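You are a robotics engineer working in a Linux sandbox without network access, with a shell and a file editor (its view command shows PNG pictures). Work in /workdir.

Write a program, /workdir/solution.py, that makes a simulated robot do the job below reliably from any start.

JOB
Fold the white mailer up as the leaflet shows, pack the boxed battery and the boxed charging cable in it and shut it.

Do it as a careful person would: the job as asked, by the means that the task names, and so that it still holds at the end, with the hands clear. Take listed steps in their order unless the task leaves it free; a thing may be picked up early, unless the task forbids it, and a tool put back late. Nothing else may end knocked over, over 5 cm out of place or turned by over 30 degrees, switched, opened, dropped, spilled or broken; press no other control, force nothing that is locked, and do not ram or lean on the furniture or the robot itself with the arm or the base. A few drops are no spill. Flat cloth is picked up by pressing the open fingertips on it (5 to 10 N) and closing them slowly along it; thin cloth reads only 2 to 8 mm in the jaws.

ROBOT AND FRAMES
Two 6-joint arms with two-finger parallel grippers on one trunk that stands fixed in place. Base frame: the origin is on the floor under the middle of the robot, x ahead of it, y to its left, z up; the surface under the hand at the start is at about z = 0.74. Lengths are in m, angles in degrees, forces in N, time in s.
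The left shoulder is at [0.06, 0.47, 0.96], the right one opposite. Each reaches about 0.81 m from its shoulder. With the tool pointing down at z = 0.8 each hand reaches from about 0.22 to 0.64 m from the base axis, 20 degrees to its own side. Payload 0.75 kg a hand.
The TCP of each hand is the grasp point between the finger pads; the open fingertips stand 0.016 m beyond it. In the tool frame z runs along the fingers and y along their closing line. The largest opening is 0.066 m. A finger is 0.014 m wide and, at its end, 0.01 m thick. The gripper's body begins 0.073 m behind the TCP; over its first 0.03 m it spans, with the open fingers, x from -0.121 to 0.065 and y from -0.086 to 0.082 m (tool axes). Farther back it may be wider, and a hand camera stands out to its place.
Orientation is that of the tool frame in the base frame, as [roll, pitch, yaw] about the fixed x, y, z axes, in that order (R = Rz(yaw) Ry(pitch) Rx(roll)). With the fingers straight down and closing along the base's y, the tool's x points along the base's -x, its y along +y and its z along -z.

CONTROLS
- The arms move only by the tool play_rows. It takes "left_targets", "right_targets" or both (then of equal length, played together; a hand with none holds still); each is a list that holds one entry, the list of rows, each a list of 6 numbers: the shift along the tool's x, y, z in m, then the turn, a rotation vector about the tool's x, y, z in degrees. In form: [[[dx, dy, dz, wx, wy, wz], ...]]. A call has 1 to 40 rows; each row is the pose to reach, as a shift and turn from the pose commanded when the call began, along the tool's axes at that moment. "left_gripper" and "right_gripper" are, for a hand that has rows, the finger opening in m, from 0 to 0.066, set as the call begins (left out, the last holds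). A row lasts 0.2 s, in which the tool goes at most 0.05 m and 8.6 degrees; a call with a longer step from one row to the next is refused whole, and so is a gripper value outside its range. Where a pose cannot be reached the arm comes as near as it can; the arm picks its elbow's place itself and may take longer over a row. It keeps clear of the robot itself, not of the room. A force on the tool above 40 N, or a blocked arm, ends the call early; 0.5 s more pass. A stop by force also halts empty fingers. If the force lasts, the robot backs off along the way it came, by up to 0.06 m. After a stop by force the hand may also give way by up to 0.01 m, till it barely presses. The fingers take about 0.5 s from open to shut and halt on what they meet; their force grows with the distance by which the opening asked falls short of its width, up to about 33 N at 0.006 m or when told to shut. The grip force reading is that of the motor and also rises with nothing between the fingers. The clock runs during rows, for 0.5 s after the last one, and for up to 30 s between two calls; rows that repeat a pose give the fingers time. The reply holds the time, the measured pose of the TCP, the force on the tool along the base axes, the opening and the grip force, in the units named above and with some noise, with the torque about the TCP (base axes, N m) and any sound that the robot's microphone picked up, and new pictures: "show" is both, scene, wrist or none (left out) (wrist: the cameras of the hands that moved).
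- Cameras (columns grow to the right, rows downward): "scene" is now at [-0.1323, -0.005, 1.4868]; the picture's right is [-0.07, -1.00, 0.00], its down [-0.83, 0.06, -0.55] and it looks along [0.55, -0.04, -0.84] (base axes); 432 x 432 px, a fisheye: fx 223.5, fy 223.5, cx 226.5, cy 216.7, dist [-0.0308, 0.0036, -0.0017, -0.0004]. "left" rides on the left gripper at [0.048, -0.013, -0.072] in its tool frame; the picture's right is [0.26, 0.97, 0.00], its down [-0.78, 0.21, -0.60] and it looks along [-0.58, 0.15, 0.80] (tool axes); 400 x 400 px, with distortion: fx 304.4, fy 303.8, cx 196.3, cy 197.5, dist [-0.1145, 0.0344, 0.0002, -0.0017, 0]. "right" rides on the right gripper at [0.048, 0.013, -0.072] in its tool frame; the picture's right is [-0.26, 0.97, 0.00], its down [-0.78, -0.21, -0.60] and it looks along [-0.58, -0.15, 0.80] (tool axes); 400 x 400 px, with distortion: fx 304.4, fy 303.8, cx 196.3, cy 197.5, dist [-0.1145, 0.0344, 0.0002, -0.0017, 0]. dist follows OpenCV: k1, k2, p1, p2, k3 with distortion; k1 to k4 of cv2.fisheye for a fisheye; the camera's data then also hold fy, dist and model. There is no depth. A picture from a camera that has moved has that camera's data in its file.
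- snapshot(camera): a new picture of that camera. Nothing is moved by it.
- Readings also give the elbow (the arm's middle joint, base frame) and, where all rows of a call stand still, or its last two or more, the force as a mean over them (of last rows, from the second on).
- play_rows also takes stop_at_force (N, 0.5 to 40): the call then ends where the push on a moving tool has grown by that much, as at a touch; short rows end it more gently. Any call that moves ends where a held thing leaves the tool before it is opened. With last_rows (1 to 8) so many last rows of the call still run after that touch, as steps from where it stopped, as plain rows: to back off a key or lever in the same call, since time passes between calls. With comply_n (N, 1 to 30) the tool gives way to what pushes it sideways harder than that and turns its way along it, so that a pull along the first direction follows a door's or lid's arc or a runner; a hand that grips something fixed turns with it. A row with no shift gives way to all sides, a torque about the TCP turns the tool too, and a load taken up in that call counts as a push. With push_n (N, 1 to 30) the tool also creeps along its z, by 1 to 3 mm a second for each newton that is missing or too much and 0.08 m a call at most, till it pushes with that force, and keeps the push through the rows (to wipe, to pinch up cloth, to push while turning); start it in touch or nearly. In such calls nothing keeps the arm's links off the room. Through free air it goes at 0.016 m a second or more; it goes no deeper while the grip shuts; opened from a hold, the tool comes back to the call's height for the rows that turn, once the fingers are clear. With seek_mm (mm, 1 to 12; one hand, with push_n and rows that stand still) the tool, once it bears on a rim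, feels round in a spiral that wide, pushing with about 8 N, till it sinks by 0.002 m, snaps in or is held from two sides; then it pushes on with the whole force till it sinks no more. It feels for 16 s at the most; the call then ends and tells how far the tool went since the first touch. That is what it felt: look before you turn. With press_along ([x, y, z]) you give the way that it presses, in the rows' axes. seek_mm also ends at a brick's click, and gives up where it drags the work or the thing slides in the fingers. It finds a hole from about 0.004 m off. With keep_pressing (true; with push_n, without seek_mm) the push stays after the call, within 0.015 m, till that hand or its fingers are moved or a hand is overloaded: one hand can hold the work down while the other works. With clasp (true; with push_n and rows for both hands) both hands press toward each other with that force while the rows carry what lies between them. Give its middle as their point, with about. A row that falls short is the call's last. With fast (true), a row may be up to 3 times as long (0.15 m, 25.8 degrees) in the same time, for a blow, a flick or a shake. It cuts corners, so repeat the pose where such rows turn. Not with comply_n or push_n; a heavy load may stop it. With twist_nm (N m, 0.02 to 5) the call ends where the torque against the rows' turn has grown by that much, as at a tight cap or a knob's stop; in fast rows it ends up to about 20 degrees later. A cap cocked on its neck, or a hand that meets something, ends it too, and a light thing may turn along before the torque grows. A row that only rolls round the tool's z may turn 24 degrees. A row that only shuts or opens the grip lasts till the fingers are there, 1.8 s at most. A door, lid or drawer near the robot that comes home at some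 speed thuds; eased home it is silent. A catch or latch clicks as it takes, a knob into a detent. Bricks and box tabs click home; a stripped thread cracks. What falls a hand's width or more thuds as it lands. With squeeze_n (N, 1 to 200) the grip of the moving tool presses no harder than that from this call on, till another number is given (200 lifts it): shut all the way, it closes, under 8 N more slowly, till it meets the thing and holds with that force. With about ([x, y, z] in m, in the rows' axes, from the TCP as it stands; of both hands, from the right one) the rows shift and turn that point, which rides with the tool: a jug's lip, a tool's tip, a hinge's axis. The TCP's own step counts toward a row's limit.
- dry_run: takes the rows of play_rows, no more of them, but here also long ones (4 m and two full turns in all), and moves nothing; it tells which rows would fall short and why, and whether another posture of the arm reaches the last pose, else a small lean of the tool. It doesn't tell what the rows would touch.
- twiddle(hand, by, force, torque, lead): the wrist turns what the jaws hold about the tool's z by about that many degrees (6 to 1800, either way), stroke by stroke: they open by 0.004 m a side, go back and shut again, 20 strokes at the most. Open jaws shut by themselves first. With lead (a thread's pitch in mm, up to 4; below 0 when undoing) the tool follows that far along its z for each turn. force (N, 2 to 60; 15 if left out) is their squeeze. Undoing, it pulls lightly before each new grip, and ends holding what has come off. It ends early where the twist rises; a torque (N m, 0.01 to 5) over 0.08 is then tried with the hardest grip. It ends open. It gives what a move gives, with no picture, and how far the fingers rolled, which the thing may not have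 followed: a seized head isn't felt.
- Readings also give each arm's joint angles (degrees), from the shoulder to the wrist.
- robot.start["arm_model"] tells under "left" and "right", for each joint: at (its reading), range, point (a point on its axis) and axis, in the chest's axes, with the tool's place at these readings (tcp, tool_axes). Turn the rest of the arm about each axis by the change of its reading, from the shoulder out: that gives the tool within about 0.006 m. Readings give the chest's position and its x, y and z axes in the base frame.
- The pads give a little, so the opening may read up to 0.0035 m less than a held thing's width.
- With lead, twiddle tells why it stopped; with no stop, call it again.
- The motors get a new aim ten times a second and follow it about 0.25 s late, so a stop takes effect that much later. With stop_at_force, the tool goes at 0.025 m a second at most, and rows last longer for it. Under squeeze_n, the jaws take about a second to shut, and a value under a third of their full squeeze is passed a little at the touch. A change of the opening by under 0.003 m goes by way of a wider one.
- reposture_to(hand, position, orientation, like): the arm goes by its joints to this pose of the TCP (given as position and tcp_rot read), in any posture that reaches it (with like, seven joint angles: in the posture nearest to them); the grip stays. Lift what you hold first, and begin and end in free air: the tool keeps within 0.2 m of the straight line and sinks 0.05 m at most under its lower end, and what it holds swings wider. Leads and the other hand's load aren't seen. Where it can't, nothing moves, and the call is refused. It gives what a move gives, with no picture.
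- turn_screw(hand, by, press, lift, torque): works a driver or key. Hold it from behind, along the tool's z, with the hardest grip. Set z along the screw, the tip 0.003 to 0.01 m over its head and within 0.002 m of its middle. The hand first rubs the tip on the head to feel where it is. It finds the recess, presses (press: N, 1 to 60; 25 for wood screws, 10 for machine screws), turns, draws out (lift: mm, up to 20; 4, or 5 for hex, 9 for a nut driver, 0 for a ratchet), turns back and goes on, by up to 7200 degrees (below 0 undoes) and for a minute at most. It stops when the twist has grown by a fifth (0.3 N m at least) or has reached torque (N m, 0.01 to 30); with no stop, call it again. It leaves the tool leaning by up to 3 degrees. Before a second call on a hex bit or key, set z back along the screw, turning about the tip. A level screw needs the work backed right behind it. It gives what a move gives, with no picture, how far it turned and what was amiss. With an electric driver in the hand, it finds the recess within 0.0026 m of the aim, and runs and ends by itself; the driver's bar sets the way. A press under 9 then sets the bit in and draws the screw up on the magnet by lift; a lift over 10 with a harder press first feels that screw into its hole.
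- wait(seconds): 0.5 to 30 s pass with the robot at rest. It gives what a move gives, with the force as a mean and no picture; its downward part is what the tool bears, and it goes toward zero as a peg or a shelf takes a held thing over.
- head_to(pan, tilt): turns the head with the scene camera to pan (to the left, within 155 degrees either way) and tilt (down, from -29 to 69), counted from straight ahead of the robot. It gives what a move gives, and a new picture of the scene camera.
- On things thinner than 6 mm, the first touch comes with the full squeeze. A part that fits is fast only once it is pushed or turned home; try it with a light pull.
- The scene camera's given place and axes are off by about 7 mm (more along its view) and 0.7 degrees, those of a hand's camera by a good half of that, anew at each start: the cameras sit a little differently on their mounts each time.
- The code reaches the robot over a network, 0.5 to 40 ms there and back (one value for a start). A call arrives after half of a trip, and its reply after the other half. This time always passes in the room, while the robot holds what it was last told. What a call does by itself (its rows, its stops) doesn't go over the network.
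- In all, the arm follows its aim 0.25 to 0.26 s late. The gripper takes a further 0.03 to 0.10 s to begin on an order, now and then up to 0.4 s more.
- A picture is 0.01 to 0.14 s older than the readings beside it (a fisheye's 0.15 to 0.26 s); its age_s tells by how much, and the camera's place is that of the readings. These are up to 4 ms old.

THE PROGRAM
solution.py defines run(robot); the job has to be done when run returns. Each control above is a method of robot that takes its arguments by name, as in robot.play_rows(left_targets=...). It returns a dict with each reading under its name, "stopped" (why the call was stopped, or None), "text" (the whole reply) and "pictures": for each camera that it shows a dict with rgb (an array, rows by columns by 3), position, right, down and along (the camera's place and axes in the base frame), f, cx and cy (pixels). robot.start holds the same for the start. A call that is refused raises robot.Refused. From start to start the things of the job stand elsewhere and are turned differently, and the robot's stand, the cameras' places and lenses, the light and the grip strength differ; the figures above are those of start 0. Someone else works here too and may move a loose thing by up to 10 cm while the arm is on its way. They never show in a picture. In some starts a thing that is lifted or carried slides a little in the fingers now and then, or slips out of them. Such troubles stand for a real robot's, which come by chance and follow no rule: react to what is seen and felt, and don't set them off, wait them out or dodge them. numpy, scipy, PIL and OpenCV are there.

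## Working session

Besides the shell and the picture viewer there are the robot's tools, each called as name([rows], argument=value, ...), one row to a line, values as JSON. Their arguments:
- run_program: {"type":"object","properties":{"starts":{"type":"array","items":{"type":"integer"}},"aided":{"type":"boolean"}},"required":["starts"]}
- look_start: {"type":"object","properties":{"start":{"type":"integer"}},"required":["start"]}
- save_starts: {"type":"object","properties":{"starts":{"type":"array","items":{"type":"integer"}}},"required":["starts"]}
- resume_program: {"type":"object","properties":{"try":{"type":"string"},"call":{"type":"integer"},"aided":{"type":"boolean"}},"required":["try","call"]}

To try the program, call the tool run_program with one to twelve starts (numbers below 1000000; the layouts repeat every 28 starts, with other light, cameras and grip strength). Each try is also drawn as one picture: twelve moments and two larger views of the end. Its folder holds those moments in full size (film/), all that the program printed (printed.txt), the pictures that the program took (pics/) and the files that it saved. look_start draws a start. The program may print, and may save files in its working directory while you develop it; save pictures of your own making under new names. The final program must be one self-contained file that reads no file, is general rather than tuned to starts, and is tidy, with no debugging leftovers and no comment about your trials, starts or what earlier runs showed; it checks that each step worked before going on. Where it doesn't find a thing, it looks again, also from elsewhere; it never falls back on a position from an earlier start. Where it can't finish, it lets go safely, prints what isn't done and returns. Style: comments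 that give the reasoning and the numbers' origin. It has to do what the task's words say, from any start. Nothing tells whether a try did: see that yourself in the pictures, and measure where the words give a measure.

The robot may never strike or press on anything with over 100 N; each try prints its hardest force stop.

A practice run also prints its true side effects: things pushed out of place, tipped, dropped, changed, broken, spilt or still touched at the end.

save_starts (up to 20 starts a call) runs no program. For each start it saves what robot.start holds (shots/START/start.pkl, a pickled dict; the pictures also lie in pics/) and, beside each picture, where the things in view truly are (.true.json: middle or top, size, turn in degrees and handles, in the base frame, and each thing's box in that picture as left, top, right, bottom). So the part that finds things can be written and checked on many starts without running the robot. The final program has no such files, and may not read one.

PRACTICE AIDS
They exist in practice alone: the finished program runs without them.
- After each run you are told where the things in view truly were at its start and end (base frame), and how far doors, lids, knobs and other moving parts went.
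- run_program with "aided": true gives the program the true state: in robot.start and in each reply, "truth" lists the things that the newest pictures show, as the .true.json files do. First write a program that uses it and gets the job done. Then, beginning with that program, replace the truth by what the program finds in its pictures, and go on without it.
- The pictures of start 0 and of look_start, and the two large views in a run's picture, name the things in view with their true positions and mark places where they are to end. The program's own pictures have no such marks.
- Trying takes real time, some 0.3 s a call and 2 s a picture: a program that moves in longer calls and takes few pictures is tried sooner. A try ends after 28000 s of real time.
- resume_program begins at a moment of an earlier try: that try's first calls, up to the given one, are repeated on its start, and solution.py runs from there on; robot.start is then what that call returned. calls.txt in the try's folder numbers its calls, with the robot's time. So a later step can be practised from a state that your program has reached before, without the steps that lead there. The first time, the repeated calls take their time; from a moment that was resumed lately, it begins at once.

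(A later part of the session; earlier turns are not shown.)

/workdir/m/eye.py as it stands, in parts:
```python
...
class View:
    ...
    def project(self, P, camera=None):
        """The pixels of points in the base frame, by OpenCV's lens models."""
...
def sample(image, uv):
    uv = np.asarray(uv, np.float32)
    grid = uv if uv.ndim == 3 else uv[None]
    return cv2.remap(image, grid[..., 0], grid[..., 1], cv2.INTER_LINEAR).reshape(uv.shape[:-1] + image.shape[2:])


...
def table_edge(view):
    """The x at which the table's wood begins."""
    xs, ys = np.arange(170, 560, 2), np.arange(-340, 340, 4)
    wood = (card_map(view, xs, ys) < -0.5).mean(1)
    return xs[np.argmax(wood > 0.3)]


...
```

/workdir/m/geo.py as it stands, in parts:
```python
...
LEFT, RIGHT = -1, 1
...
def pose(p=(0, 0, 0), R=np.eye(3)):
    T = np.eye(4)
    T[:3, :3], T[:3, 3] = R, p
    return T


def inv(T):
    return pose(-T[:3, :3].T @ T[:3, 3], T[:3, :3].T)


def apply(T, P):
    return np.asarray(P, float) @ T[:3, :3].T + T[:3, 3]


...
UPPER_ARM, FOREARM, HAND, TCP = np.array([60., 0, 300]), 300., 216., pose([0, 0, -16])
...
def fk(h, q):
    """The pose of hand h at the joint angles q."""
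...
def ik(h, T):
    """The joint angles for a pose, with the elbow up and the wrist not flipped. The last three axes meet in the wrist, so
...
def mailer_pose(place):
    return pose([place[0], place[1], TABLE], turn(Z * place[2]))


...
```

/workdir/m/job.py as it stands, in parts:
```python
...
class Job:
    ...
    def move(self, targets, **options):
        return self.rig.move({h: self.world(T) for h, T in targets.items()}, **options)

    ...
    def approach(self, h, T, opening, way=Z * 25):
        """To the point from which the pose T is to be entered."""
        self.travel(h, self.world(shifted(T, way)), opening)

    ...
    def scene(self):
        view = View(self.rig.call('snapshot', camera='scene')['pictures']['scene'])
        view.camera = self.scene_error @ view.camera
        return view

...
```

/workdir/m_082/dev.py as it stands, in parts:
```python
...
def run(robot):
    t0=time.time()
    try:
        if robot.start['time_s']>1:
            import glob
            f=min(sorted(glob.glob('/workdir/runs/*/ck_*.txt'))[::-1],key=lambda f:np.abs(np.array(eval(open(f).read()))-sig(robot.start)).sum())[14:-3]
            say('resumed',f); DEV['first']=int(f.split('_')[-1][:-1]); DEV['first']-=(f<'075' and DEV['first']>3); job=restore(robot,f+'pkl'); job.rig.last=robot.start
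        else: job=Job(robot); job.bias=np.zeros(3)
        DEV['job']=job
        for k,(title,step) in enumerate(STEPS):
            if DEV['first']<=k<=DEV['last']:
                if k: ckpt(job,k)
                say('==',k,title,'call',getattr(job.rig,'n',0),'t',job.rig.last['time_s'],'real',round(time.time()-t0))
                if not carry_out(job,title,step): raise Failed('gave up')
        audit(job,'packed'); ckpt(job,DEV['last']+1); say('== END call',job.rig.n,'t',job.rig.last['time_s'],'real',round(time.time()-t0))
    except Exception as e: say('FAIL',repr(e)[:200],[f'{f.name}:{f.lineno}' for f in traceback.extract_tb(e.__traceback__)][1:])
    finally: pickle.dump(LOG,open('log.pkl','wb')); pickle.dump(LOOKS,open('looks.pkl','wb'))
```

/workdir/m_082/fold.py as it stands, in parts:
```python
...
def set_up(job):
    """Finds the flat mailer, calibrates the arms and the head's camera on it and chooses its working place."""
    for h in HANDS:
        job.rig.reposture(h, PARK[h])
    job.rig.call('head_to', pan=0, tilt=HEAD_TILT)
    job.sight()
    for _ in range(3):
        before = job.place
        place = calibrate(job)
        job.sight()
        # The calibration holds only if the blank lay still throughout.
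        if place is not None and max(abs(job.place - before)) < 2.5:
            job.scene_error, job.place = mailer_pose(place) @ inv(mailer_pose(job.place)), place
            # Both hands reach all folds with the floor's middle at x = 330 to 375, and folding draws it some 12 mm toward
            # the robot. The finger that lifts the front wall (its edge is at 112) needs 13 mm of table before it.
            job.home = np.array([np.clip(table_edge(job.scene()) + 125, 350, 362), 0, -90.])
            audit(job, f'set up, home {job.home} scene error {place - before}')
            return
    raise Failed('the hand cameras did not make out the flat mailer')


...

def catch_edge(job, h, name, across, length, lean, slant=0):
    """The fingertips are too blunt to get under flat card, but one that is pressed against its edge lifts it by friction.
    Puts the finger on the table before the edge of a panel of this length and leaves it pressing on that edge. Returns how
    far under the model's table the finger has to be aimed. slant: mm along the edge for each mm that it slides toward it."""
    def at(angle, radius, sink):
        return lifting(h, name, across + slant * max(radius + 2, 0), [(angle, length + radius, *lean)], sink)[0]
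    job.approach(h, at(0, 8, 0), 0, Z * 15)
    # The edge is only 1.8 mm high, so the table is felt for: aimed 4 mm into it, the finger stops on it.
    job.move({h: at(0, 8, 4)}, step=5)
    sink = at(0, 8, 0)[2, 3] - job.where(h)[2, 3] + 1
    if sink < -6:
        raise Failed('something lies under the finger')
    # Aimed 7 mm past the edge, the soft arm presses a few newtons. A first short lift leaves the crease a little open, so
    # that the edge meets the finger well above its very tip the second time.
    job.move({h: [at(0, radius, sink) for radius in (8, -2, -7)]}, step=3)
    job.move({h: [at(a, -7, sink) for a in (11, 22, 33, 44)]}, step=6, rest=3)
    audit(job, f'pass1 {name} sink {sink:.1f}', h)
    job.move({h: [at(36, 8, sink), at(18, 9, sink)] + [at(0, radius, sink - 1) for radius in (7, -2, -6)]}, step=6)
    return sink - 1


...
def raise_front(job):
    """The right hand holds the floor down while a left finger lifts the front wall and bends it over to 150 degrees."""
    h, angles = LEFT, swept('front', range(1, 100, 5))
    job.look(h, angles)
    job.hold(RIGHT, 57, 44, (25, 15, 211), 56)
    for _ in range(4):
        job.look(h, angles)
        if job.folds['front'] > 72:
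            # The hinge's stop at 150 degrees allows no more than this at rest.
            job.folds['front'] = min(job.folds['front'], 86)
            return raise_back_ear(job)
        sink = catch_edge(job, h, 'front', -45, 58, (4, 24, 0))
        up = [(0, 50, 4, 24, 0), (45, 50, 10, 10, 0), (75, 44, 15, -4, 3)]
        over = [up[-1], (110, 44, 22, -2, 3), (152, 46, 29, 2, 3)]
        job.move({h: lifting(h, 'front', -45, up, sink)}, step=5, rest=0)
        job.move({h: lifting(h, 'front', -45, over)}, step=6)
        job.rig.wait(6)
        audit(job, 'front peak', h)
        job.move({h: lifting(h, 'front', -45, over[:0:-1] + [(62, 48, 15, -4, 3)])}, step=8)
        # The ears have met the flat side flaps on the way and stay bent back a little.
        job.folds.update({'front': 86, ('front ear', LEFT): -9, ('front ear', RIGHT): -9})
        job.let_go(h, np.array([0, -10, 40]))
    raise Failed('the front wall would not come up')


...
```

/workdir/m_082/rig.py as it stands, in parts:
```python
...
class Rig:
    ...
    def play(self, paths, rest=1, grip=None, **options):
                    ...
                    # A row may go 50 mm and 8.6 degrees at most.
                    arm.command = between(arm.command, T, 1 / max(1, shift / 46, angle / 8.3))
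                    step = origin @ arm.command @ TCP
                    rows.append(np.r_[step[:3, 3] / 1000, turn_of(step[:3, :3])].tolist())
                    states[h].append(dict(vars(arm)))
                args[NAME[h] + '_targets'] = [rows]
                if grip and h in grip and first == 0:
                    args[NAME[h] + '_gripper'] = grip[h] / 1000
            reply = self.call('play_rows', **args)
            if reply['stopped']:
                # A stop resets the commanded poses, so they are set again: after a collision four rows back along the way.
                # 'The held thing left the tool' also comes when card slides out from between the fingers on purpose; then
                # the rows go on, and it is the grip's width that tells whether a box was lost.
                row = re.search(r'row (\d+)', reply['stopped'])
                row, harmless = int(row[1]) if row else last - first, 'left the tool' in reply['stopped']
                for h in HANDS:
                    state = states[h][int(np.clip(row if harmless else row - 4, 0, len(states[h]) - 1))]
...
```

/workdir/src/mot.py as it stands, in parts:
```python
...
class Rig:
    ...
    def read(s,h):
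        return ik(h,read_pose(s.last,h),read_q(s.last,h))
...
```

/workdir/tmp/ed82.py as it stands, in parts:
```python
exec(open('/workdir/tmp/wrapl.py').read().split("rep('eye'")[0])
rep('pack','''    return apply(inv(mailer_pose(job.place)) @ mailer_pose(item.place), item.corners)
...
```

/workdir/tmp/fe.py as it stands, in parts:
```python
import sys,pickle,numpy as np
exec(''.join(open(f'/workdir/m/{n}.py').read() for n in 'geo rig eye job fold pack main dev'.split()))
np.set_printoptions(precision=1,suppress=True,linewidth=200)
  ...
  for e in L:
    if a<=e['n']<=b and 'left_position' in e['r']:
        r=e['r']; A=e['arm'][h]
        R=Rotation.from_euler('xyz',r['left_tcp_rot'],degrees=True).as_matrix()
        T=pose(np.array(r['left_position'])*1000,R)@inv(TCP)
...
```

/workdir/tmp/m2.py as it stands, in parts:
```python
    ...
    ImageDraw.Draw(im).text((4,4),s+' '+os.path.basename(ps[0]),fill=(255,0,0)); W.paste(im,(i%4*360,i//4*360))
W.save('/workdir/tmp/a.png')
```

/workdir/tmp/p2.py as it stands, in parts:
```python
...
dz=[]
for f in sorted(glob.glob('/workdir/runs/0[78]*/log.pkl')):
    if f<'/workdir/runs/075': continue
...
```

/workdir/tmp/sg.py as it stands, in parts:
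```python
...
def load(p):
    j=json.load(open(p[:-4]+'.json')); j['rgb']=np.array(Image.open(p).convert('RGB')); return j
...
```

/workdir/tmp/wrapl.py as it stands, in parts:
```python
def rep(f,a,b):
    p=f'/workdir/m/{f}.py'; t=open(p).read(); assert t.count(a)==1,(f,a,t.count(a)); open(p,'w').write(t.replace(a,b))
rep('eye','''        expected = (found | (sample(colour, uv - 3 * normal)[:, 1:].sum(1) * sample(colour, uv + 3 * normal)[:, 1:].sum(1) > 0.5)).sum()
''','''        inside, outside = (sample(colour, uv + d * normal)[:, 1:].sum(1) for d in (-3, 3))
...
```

```bash
cd /workdir; export OMP_NUM_THREADS=1; sed -n 20,66p m/eye.py; sed -n 160,182p m/eye.py; cat > tmp/te.py <<'E'
import sys,pickle,glob,numpy as np
exec(''.join(open(f'/workdir/m/{n}.py').read() for n in 'geo rig eye job fold pack main dev'.split()))
np.set_printoptions(precision=1,suppress=True,linewidth=200)
def mk(d):
    v=object.__new__(View); v.__dict__.update(d); v.rgb=v.rgb.astype(np.float32); return v
strips=[]
for f in sorted(glob.glob('/workdir/runs/0[78]*/looks.pkl')):
    o=open(f.replace('looks.pkl','out.txt')).read()
    m=re.search(r'home \[(\d+)',o); s=re.findall(r'pass1 front sink (\S+)',o)
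    if not m or not s or int(m[1])<352: continue
    L=[l for l in pickle.load(open(f,'rb')) if l['kind']=='look']
    l=L[1]; v=mk(l['view']); T=mailer_pose(l['place'])
    d=np.arange(-10,40,.5); xs=np.arange(-80,-20,1.)
    P=np.array([[[x,-111.6-e,0] for x in xs] for e in d]).reshape(-1,3)
    c=sample(v.rgb,v.project(apply(T,P))).reshape(len(d),len(xs),3)
    strips.append(c)
    p=np.median(c,1); r=p[:,2]/p[:,0]
    wood=(r<0.72)&(p[:,0]>110)
    print(f[14:-10],m[1],l['place'],'margin',d[wood].max() if wood.any() else None,'begin',d[wood].min() if wood.any() else None,s)
im=np.concatenate([np.pad(cv2.resize(s,None,fx=1,fy=3,interpolation=0),((0,0),(0,3),(0,0))) for s in strips],1)
cv2.imwrite('/workdir/tmp/a.png',im[...,::-1])
E
python3 tmp/te.py
```

```text
class View:
    """A picture and the pose of the camera that took it."""

    def __init__(self, picture, camera=None):
        self.rgb = picture['rgb'].astype(np.float32)
        self.smooth = cv2.GaussianBlur(self.rgb, (0, 0), 0.8) + 1
        self.K = np.array([[picture['f'], 0, picture['cx']], [0, picture['fy'], picture['cy']], [0, 0, 1]])
        self.dist, self.fisheye = np.array(picture['dist'], float), picture['model'] == 'fisheye'
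        if camera is None:
            u, _, v = np.linalg.svd(np.c_[picture['right'], picture['down'], picture['along']])
            camera = pose(np.array(picture['position']) * 1000, u @ v)
        self.camera = camera

    def project(self, P, camera=None):
        """The pixels of points in the base frame, by OpenCV's lens models."""
        x, y, z = np.moveaxis(apply(inv(self.camera if camera is None else camera), P), -1, 0)
        k = self.dist
        if self.fisheye:
            r = np.hypot(x, y) + 1e-9
            t = np.arctan2(r, z)
            scale = t * np.polyval(np.r_[k[3::-1], 1], t * t) / r
            u, v = x * scale, y * scale
        else:
            a, b = x / np.maximum(z, 0.1), y / np.maximum(z, 0.1)
            r2 = np.minimum(a * a + b * b, 2)
            scale = np.polyval([k[4], k[1], k[0], 1], r2)
            u = a * scale + 2 * k[2] * a * b + k[3] * (r2 + 2 * a * a)
            v = b * scale + 2 * k[3] * a * b + k[2] * (r2 + 2 * b * b)
        return np.stack([u, v], -1) * np.diag(self.K)[:2] + self.K[:2, 2]

    def past_platform(self, P):
        """Which points the platform leaves in sight; 20 mm are added to it for the error of the head's camera."""
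        (x, _, z), (front, top) = self.camera[:3, 3], PLATFORM
        return (not self.fisheye) | ((P[:, 0] - x) * (z - top) > (front + 20 - x) * (z - P[:, 2]))

    def from_above(self, xs, ys, z):
        """The level plane at height z as it would look from straight above."""
        gx, gy = np.meshgrid(xs, ys, indexing='ij')
        return sample(self.rgb, self.project(np.stack([gx, gy, np.full(gx.shape, z)], -1)))


def sample(image, uv):
    uv = np.asarray(uv, np.float32)
    grid = uv if uv.ndim == 3 else uv[None]
    return cv2.remap(image, grid[..., 0], grid[..., 1], cv2.INTER_LINEAR).reshape(uv.shape[:-1] + image.shape[2:])

    good = abs(offset - slope @ step) < (2.5 if view.fisheye else 1.5)
    return Fit(x, 2.5 * np.sqrt(np.diag(np.linalg.inv(stiffness))), good.sum() / expected,
               index[good], (uv + normal * offset[:, None])[good], normal[good])


def card_colour(view, faces):
    """Per pixel: a score that is positive on card and negative on wood, whether it is card, whether it is wood. White card
    is told by its ratio of blue to red, taken relative to the wood around it, as the cameras' casts differ."""
    red, _, blue = np.moveaxis(view.smooth, -1, 0)
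    mask = cover(view, faces)
    around = cv2.dilate(mask, np.ones((61, 61))) > 0
    beside = around & (mask == 0)
    if beside.sum() < 500:
        return np.zeros_like(view.smooth)
    light = red / np.percentile(red[around], 95)
    lit = light > 0.3
    wood, card = np.percentile(np.where(lit, blue / red, 1)[beside], 15), np.percentile((blue / red)[around & lit], 85)
    # Card in the shade takes on the wood's colour, so the threshold comes nearer to the wood's where it is dark. Dark
    # pixels (the hands) and very blue ones (cloth, print) are neither card nor wood.
    score = blue - (wood + 0.02 + 0.12 * light) * red
    return np.dstack([score, lit & (score > 0) & (blue / red < card + 0.2), lit & (score < 0)]).astype(np.float32)


071_start10 359 [360.4  -1.9 -90.8] margin 13.5 begin 2.0 ['-0.3', '0.3', '1.3', '0.3']
074_start11 357 [358.9   5.8 -91.6] margin 11.5 begin 0.0 ['1.3']
074_start16 357 [353.2  -6.1 -88.2] margin 39.5 begin 0.0 ['0.5']
075_start10 361 [361.1  -3.4 -89.7] margin 12.5 begin 1.0 ['3.2']
075_start11 357 [358.8   6.3 -92. ] margin 12.0 begin 0.0 ['1.5']
075_start2 359 [358.9   0.3 -91.3] margin 11.0 begin -0.5 ['3.0']
076_start15 361 [362.2  -6.4 -88.5] margin 8.5 begin 0.5 ['2.2']
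076_start17 355 [355.6  -2.8 -89.5] margin 13.0 begin 1.0 ['2.5']
076_start34 357 [356.7  -3.3 -88.9] margin 11.5 begin -0.5 ['0.5']
076_start39 361 [361.2   3.6 -91.2] margin 13.5 begin 0.5 ['1.8']
077_start30 359 [359.4   1.5 -91.8] margin 12.0 begin -1.0 ['2.1']
077_start32 355 [349.3   3.7 -92.2] margin 39.5 begin 0.0 ['1.7']
077_start38 357 [360.8  -2.2 -91. ] margin 14.0 begin 0.5 ['2.7']
077_start43 362 [362.4  -4.5 -88.7] margin 9.5 begin 0.5 ['1.6']
077_start67 359 [358.2   3.4 -91.1] margin 9.5 begin 0.0 ['2.2']
078_start213 353 [356.9  -8.7 -89.6] margin 14.5 begin 0.5 ['3.4']
078_start34558 355 [353.   -2.5 -89. ] margin 8.5 begin 0.0 ['2.5']
078_start93340 357 [354.   -1.1 -89.3] margin 39.5 begin -1.0 ['1.3']
079_start101 353 [355.5  -6.3 -89.5] margin 13.5 begin 0.0 ['3.1']
079_start86 361 [360.7   3.4 -92.6] margin 13.5 begin 0.5 ['2.7', '2.5']
079_start90 355 [354.7  -3.1 -88.8] margin 10.0 begin 0.0 ['-0.5']
079_start94 361 [361.6  -2.8 -89.7] margin 14.0 begin 0.5 ['3.1']
079_start99 362 [363.7  -6.9 -88.6] margin 10.0 begin -1.0 ['1.8']
080_start123 359 [357.8   2.4 -90.8] margin 9.0 begin 0.5 ['2.0']
080_start128 357 [356.   -6.3 -87.9] margin 39.5 begin 0.5 ['1.3', '1.3']
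081_start150 359 [361.8  -3.7 -91.1] margin 16.0 begin 1.0 ['2.9']
082_start170 359 [361.    2.7 -92.1] margin 14.5 begin 0.5 ['2.1', '2.0']
082_start174 355 [354.6  -3.5 -89.4] margin 11.0 begin 0.0 ['0.0']
082_start179 357 [357.8   5.4 -91. ] margin 10.5 begin 0.0 ['2.1']
082_start185 353 [357.5  -7.7 -89.4] margin 14.0 begin 0.5 ['3.5', '3.3']
086_start531427 359 [359.1  -2.1 -89.2] margin 8.0 begin 0.0 ['4.7', '5.0', '4.7', '4.6', '2.9'][ WARN:0@15.642] global loadsave.cpp:1063 imwrite_ Unsupported depth image for selected encoder is fallbacked to CV_8U.
```

```bash
cd /workdir; export OMP_NUM_THREADS=1; cat > tmp/fg.py <<'E'
import sys,pickle,glob,numpy as np
exec(''.join(open(f'/workdir/m/{n}.py').read() for n in 'geo rig eye job fold pack main dev'.split()))
np.set_printoptions(precision=1,suppress=True,linewidth=200)
h=LEFT; G=[]
for f in sorted(glob.glob('/workdir/runs/0[78]*/log.pkl')):
    o=open(f.replace('log.pkl','out.txt')).read()
    m=re.search(r'home \[(\d+)',o); s=re.findall(r'([AT]) (\d+) pass1 front sink (\S+)(.*)',o)
    if not m or not s or f<'/workdir/runs/074': continue
    L=[e for e in pickle.load(open(f,'rb')) if e['name']=='play_rows']
    row=[]
    for k,n,sink,rest in s:
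        E=[e for e in L if e['n']<=int(n)][-3:]
        def tip(e):
            r=e['r']; R=Rotation.from_euler('xyz',r['left_tcp_rot'],degrees=True).as_matrix()
            return fk(h,ik(h,pose(np.array(r['left_position'])*1000,R)@inv(TCP))+e['arm'][h]['zero'])[:3,3]
        def aim(e): return fk(h,e['arm'][h]['q']+e['arm'][h]['zero'])[:3,3]
        g=tip(E[1])[0]-tip(E[0])[0]; G.append(g)
        row.append(f'sink {sink} slid {g:.1f} lift-lag {(aim(E[2])-tip(E[2]))[0]:.1f}')
    if int(m[1])>351 or len(row)>1: print(f[14:-8],m[1],row)
print(np.percentile(G,[0,5,10,25,50,75,90,100]),len(G))
E
python3 tmp/fg.py
```

```text
074_start11 357 ['sink 1.3 slid 7.5 lift-lag 8.0']
074_start12 345 ['sink 3.8 slid 9.5 lift-lag -0.3', 'sink 3.8 slid 5.8 lift-lag 3.9']
074_start16 357 ['sink 0.5 slid 9.0 lift-lag 7.5']
075_start10 361 ['sink 3.2 slid 8.2 lift-lag 8.7']
075_start11 357 ['sink 1.5 slid 8.1 lift-lag 7.9']
075_start2 359 ['sink 3.0 slid 8.5 lift-lag 8.0']
076_start15 361 ['sink 2.2 slid 7.7 lift-lag 8.0']
076_start17 355 ['sink 2.5 slid 8.9 lift-lag 8.0']
076_start19 345 ['sink 1.9 slid 8.6 lift-lag -1.1', 'sink 1.8 slid 4.9 lift-lag 3.7']
076_start34 357 ['sink 0.5 slid 9.3 lift-lag 0.1']
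076_start39 361 ['sink 1.8 slid 8.6 lift-lag 6.9']
076_start40 345 ['sink 2.2 slid 8.7 lift-lag 0.8', 'sink 2.2 slid 4.8 lift-lag 3.3']
076_start41 345 ['sink 2.5 slid 8.0 lift-lag 1.6', 'sink 2.1 slid 4.8 lift-lag 3.1']
077_start30 359 ['sink 2.1 slid 8.6 lift-lag 7.8']
077_start32 355 ['sink 1.7 slid 8.8 lift-lag 9.2']
077_start38 357 ['sink 2.7 slid 7.9 lift-lag 9.0']
077_start42 345 ['sink 3.6 slid 8.7 lift-lag -1.2', 'sink 3.6 slid 5.2 lift-lag 3.9']
077_start43 362 ['sink 1.6 slid 7.6 lift-lag 7.6']
077_start67 359 ['sink 2.2 slid 8.5 lift-lag 7.5']
078_start213 353 ['sink 3.4 slid 8.5 lift-lag 7.9']
078_start34558 355 ['sink 2.5 slid 0.3 lift-lag -0.4']
078_start93340 357 ['sink 1.3 slid 7.9 lift-lag -0.6']
079_start101 353 ['sink 3.1 slid 8.2 lift-lag 8.1']
079_start86 361 ['sink 2.7 slid 9.1 lift-lag 0.5', 'sink 2.5 slid 5.5 lift-lag 3.3']
079_start90 355 ['sink -0.5 slid 8.7 lift-lag -0.3']
079_start94 361 ['sink 3.1 slid 8.3 lift-lag 8.1']
079_start99 362 ['sink 1.8 slid 8.4 lift-lag 0.9']
080_start112 350 ['sink 1.7 slid 9.7 lift-lag 0.4', 'sink 1.8 slid 4.6 lift-lag 4.7']
080_start121 350 ['sink 1.4 slid 7.2 lift-lag -0.1', 'sink 1.5 slid 3.7 lift-lag 3.3']
080_start123 359 ['sink 2.0 slid 8.7 lift-lag 7.0']
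080_start128 357 ['sink 1.3 slid 10.0 lift-lag -0.0', 'sink 1.3 slid 7.1 lift-lag 3.2']
081_start150 359 ['sink 2.9 slid 8.2 lift-lag 7.9']
082_start170 359 ['sink 2.1 slid 9.3 lift-lag 0.1', 'sink 2.0 slid 5.3 lift-lag 3.6']
082_start174 355 ['sink 0.0 slid 8.8 lift-lag 0.5']
082_start179 357 ['sink 2.1 slid 7.7 lift-lag 7.8']
082_start185 353 ['sink 3.5 slid 9.0 lift-lag -0.1', 'sink 3.3 slid 4.0 lift-lag 3.9']
086_start531427 359 ['sink 4.7 slid 0.5 lift-lag -0.2', 'sink 5.0 slid 0.3 lift-lag -0.2', 'sink 4.7 slid 1.4 lift-lag -0.0', 'sink 4.6 slid 0.5 lift-lag 0.0', 'sink 2.9 slid 10.8 lift-lag 8.0']
[ 0.3  3.8  5.   7.7  8.5  8.9  9.5 10.8] 104
```

```bash
cd /workdir; cp -r m m_085; cat > tmp/e1.py <<'E'
exec(open('/workdir/tmp/wrapl.py').read().split("rep('eye'")[0])
rep('fold','''            # Both hands reach all folds with the floor's middle at x = 330 to 375, and folding draws it some 12 mm toward
            # the robot. The finger that lifts the front wall (its edge is at 112) needs 13 mm of table before it.
            job.home = np.array([np.clip(table_edge(job.scene()) + 125, 350, 362), 0, -90.])''',
'''            # Both hands reach all folds with the floor's middle at x = 330 to 375, and folding draws it some 12 mm toward
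            # the robot. The finger that lifts the front wall (its edge is at 112) needs table before it: 15 mm allow for the
            # head's camera taking the table's front face for its top.
            job.home = np.array([np.clip(table_edge(job.scene()) + 127, 350, 364), 0, -90.])''')
rep('fold','''def catch_edge(job, h, name, across, length, lean, slant=0):
    """The fingertips are too blunt to get under flat card, but one that is pressed against its edge lifts it by friction.
    Puts the finger on the table before the edge of a panel of this length and leaves it pressing on that edge. Returns how
    far under the model's table the finger has to be aimed. slant: mm along the edge for each mm that it slides toward it."""''',
'''def catch_edge(job, h, name, across, length, lean, slant=0, land=8):
    """The fingertips are too blunt to get under flat card, but one that is pressed against its edge lifts it by friction.
    Puts the finger on the table `land` mm before the edge of a panel of this length and leaves it pressing on that edge.
    Returns how far under the model's table the finger has to be aimed. slant: mm along the edge for each mm that it slides
    toward it."""''')
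rep('fold','job.approach(h, at(0, 8, 0), 0, Z * 15)','job.approach(h, at(0, land, 0), 0, Z * 15)')
rep('fold','''    job.move({h: at(0, 8, 4)}, step=5)
    sink = at(0, 8, 0)[2, 3]''','''    job.move({h: at(0, land, 4)}, step=5)
    sink = at(0, land, 0)[2, 3]''')
rep('fold','for radius in (8, -2, -7)]','for radius in (land, -2, -7)]')
rep('fold','''        sink = catch_edge(job, h, 'front', -45, 58, (4, 24, 0))''',
'''        # Little table may be left before the wall, and a finger that came down beside the table would miss the card. So it
        # lands close, unless the edge already stands up into the leaning finger's way.
        sink = catch_edge(job, h, 'front', -45, 58, (4, 24, 0), land=4.5 if job.folds['front'] < 5 else 8)''')
E
python3 tmp/e1.py && diff m_085/fold.py m/fold.py | head -60; ./b.sh "first=0,last=2"; python3 -c "
for n in (267915, 484675, 120072, 609523, 553536, 6772, 620605, 121690, 569334, 652633, 562211, 882753): print(n,n%28,end='; ')"
```

```text
18,19c18,20
<             # the robot. The finger that lifts the front wall (its edge is at 112) needs 13 mm of table before it.
<             job.home = np.array([np.clip(table_edge(job.scene()) + 125, 350, 362), 0, -90.])
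---
>             # the robot. The finger that lifts the front wall (its edge is at 112) needs table before it: 15 mm allow for the
>             # head's camera taking the table's front face for its top.
>             job.home = np.array([np.clip(table_edge(job.scene()) + 127, 350, 364), 0, -90.])
85c86
< def catch_edge(job, h, name, across, length, lean, slant=0):
---
> def catch_edge(job, h, name, across, length, lean, slant=0, land=8):
87,88c88,90
<     Puts the finger on the table before the edge of a panel of this length and leaves it pressing on that edge. Returns how
<     far under the model's table the finger has to be aimed. slant: mm along the edge for each mm that it slides toward it."""
---
>     Puts the finger on the table `land` mm before the edge of a panel of this length and leaves it pressing on that edge.
>     Returns how far under the model's table the finger has to be aimed. slant: mm along the edge for each mm that it slides
>     toward it."""
91c93
<     job.approach(h, at(0, 8, 0), 0, Z * 15)
---
>     job.approach(h, at(0, land, 0), 0, Z * 15)
93,94c95,96
<     job.move({h: at(0, 8, 4)}, step=5)
<     sink = at(0, 8, 0)[2, 3] - job.where(h)[2, 3] + 1
---
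>     job.move({h: at(0, land, 4)}, step=5)
>     sink = at(0, land, 0)[2, 3] - job.where(h)[2, 3] + 1
99c101
<     job.move({h: [at(0, radius, sink) for radius in (8, -2, -7)]}, step=3)
---
>     job.move({h: [at(0, radius, sink) for radius in (land, -2, -7)]}, step=3)
147c149,151
<         sink = catch_edge(job, h, 'front', -45, 58, (4, 24, 0))
---
>         # Little table may be left before the wall, and a finger that came down beside the table would miss the card. So it
>         # lands close, unless the edge already stands up into the leaning finger's way.
>         sink = catch_edge(job, h, 'front', -45, 58, (4, 24, 0), land=4.5 if job.folds['front'] < 5 else 8)
267915 11; 484675 23; 120072 8; 609523 19; 553536 4; 6772 24; 620605 13; 121690 2; 569334 10; 652633 9; 562211 27; 882753 25; 
```

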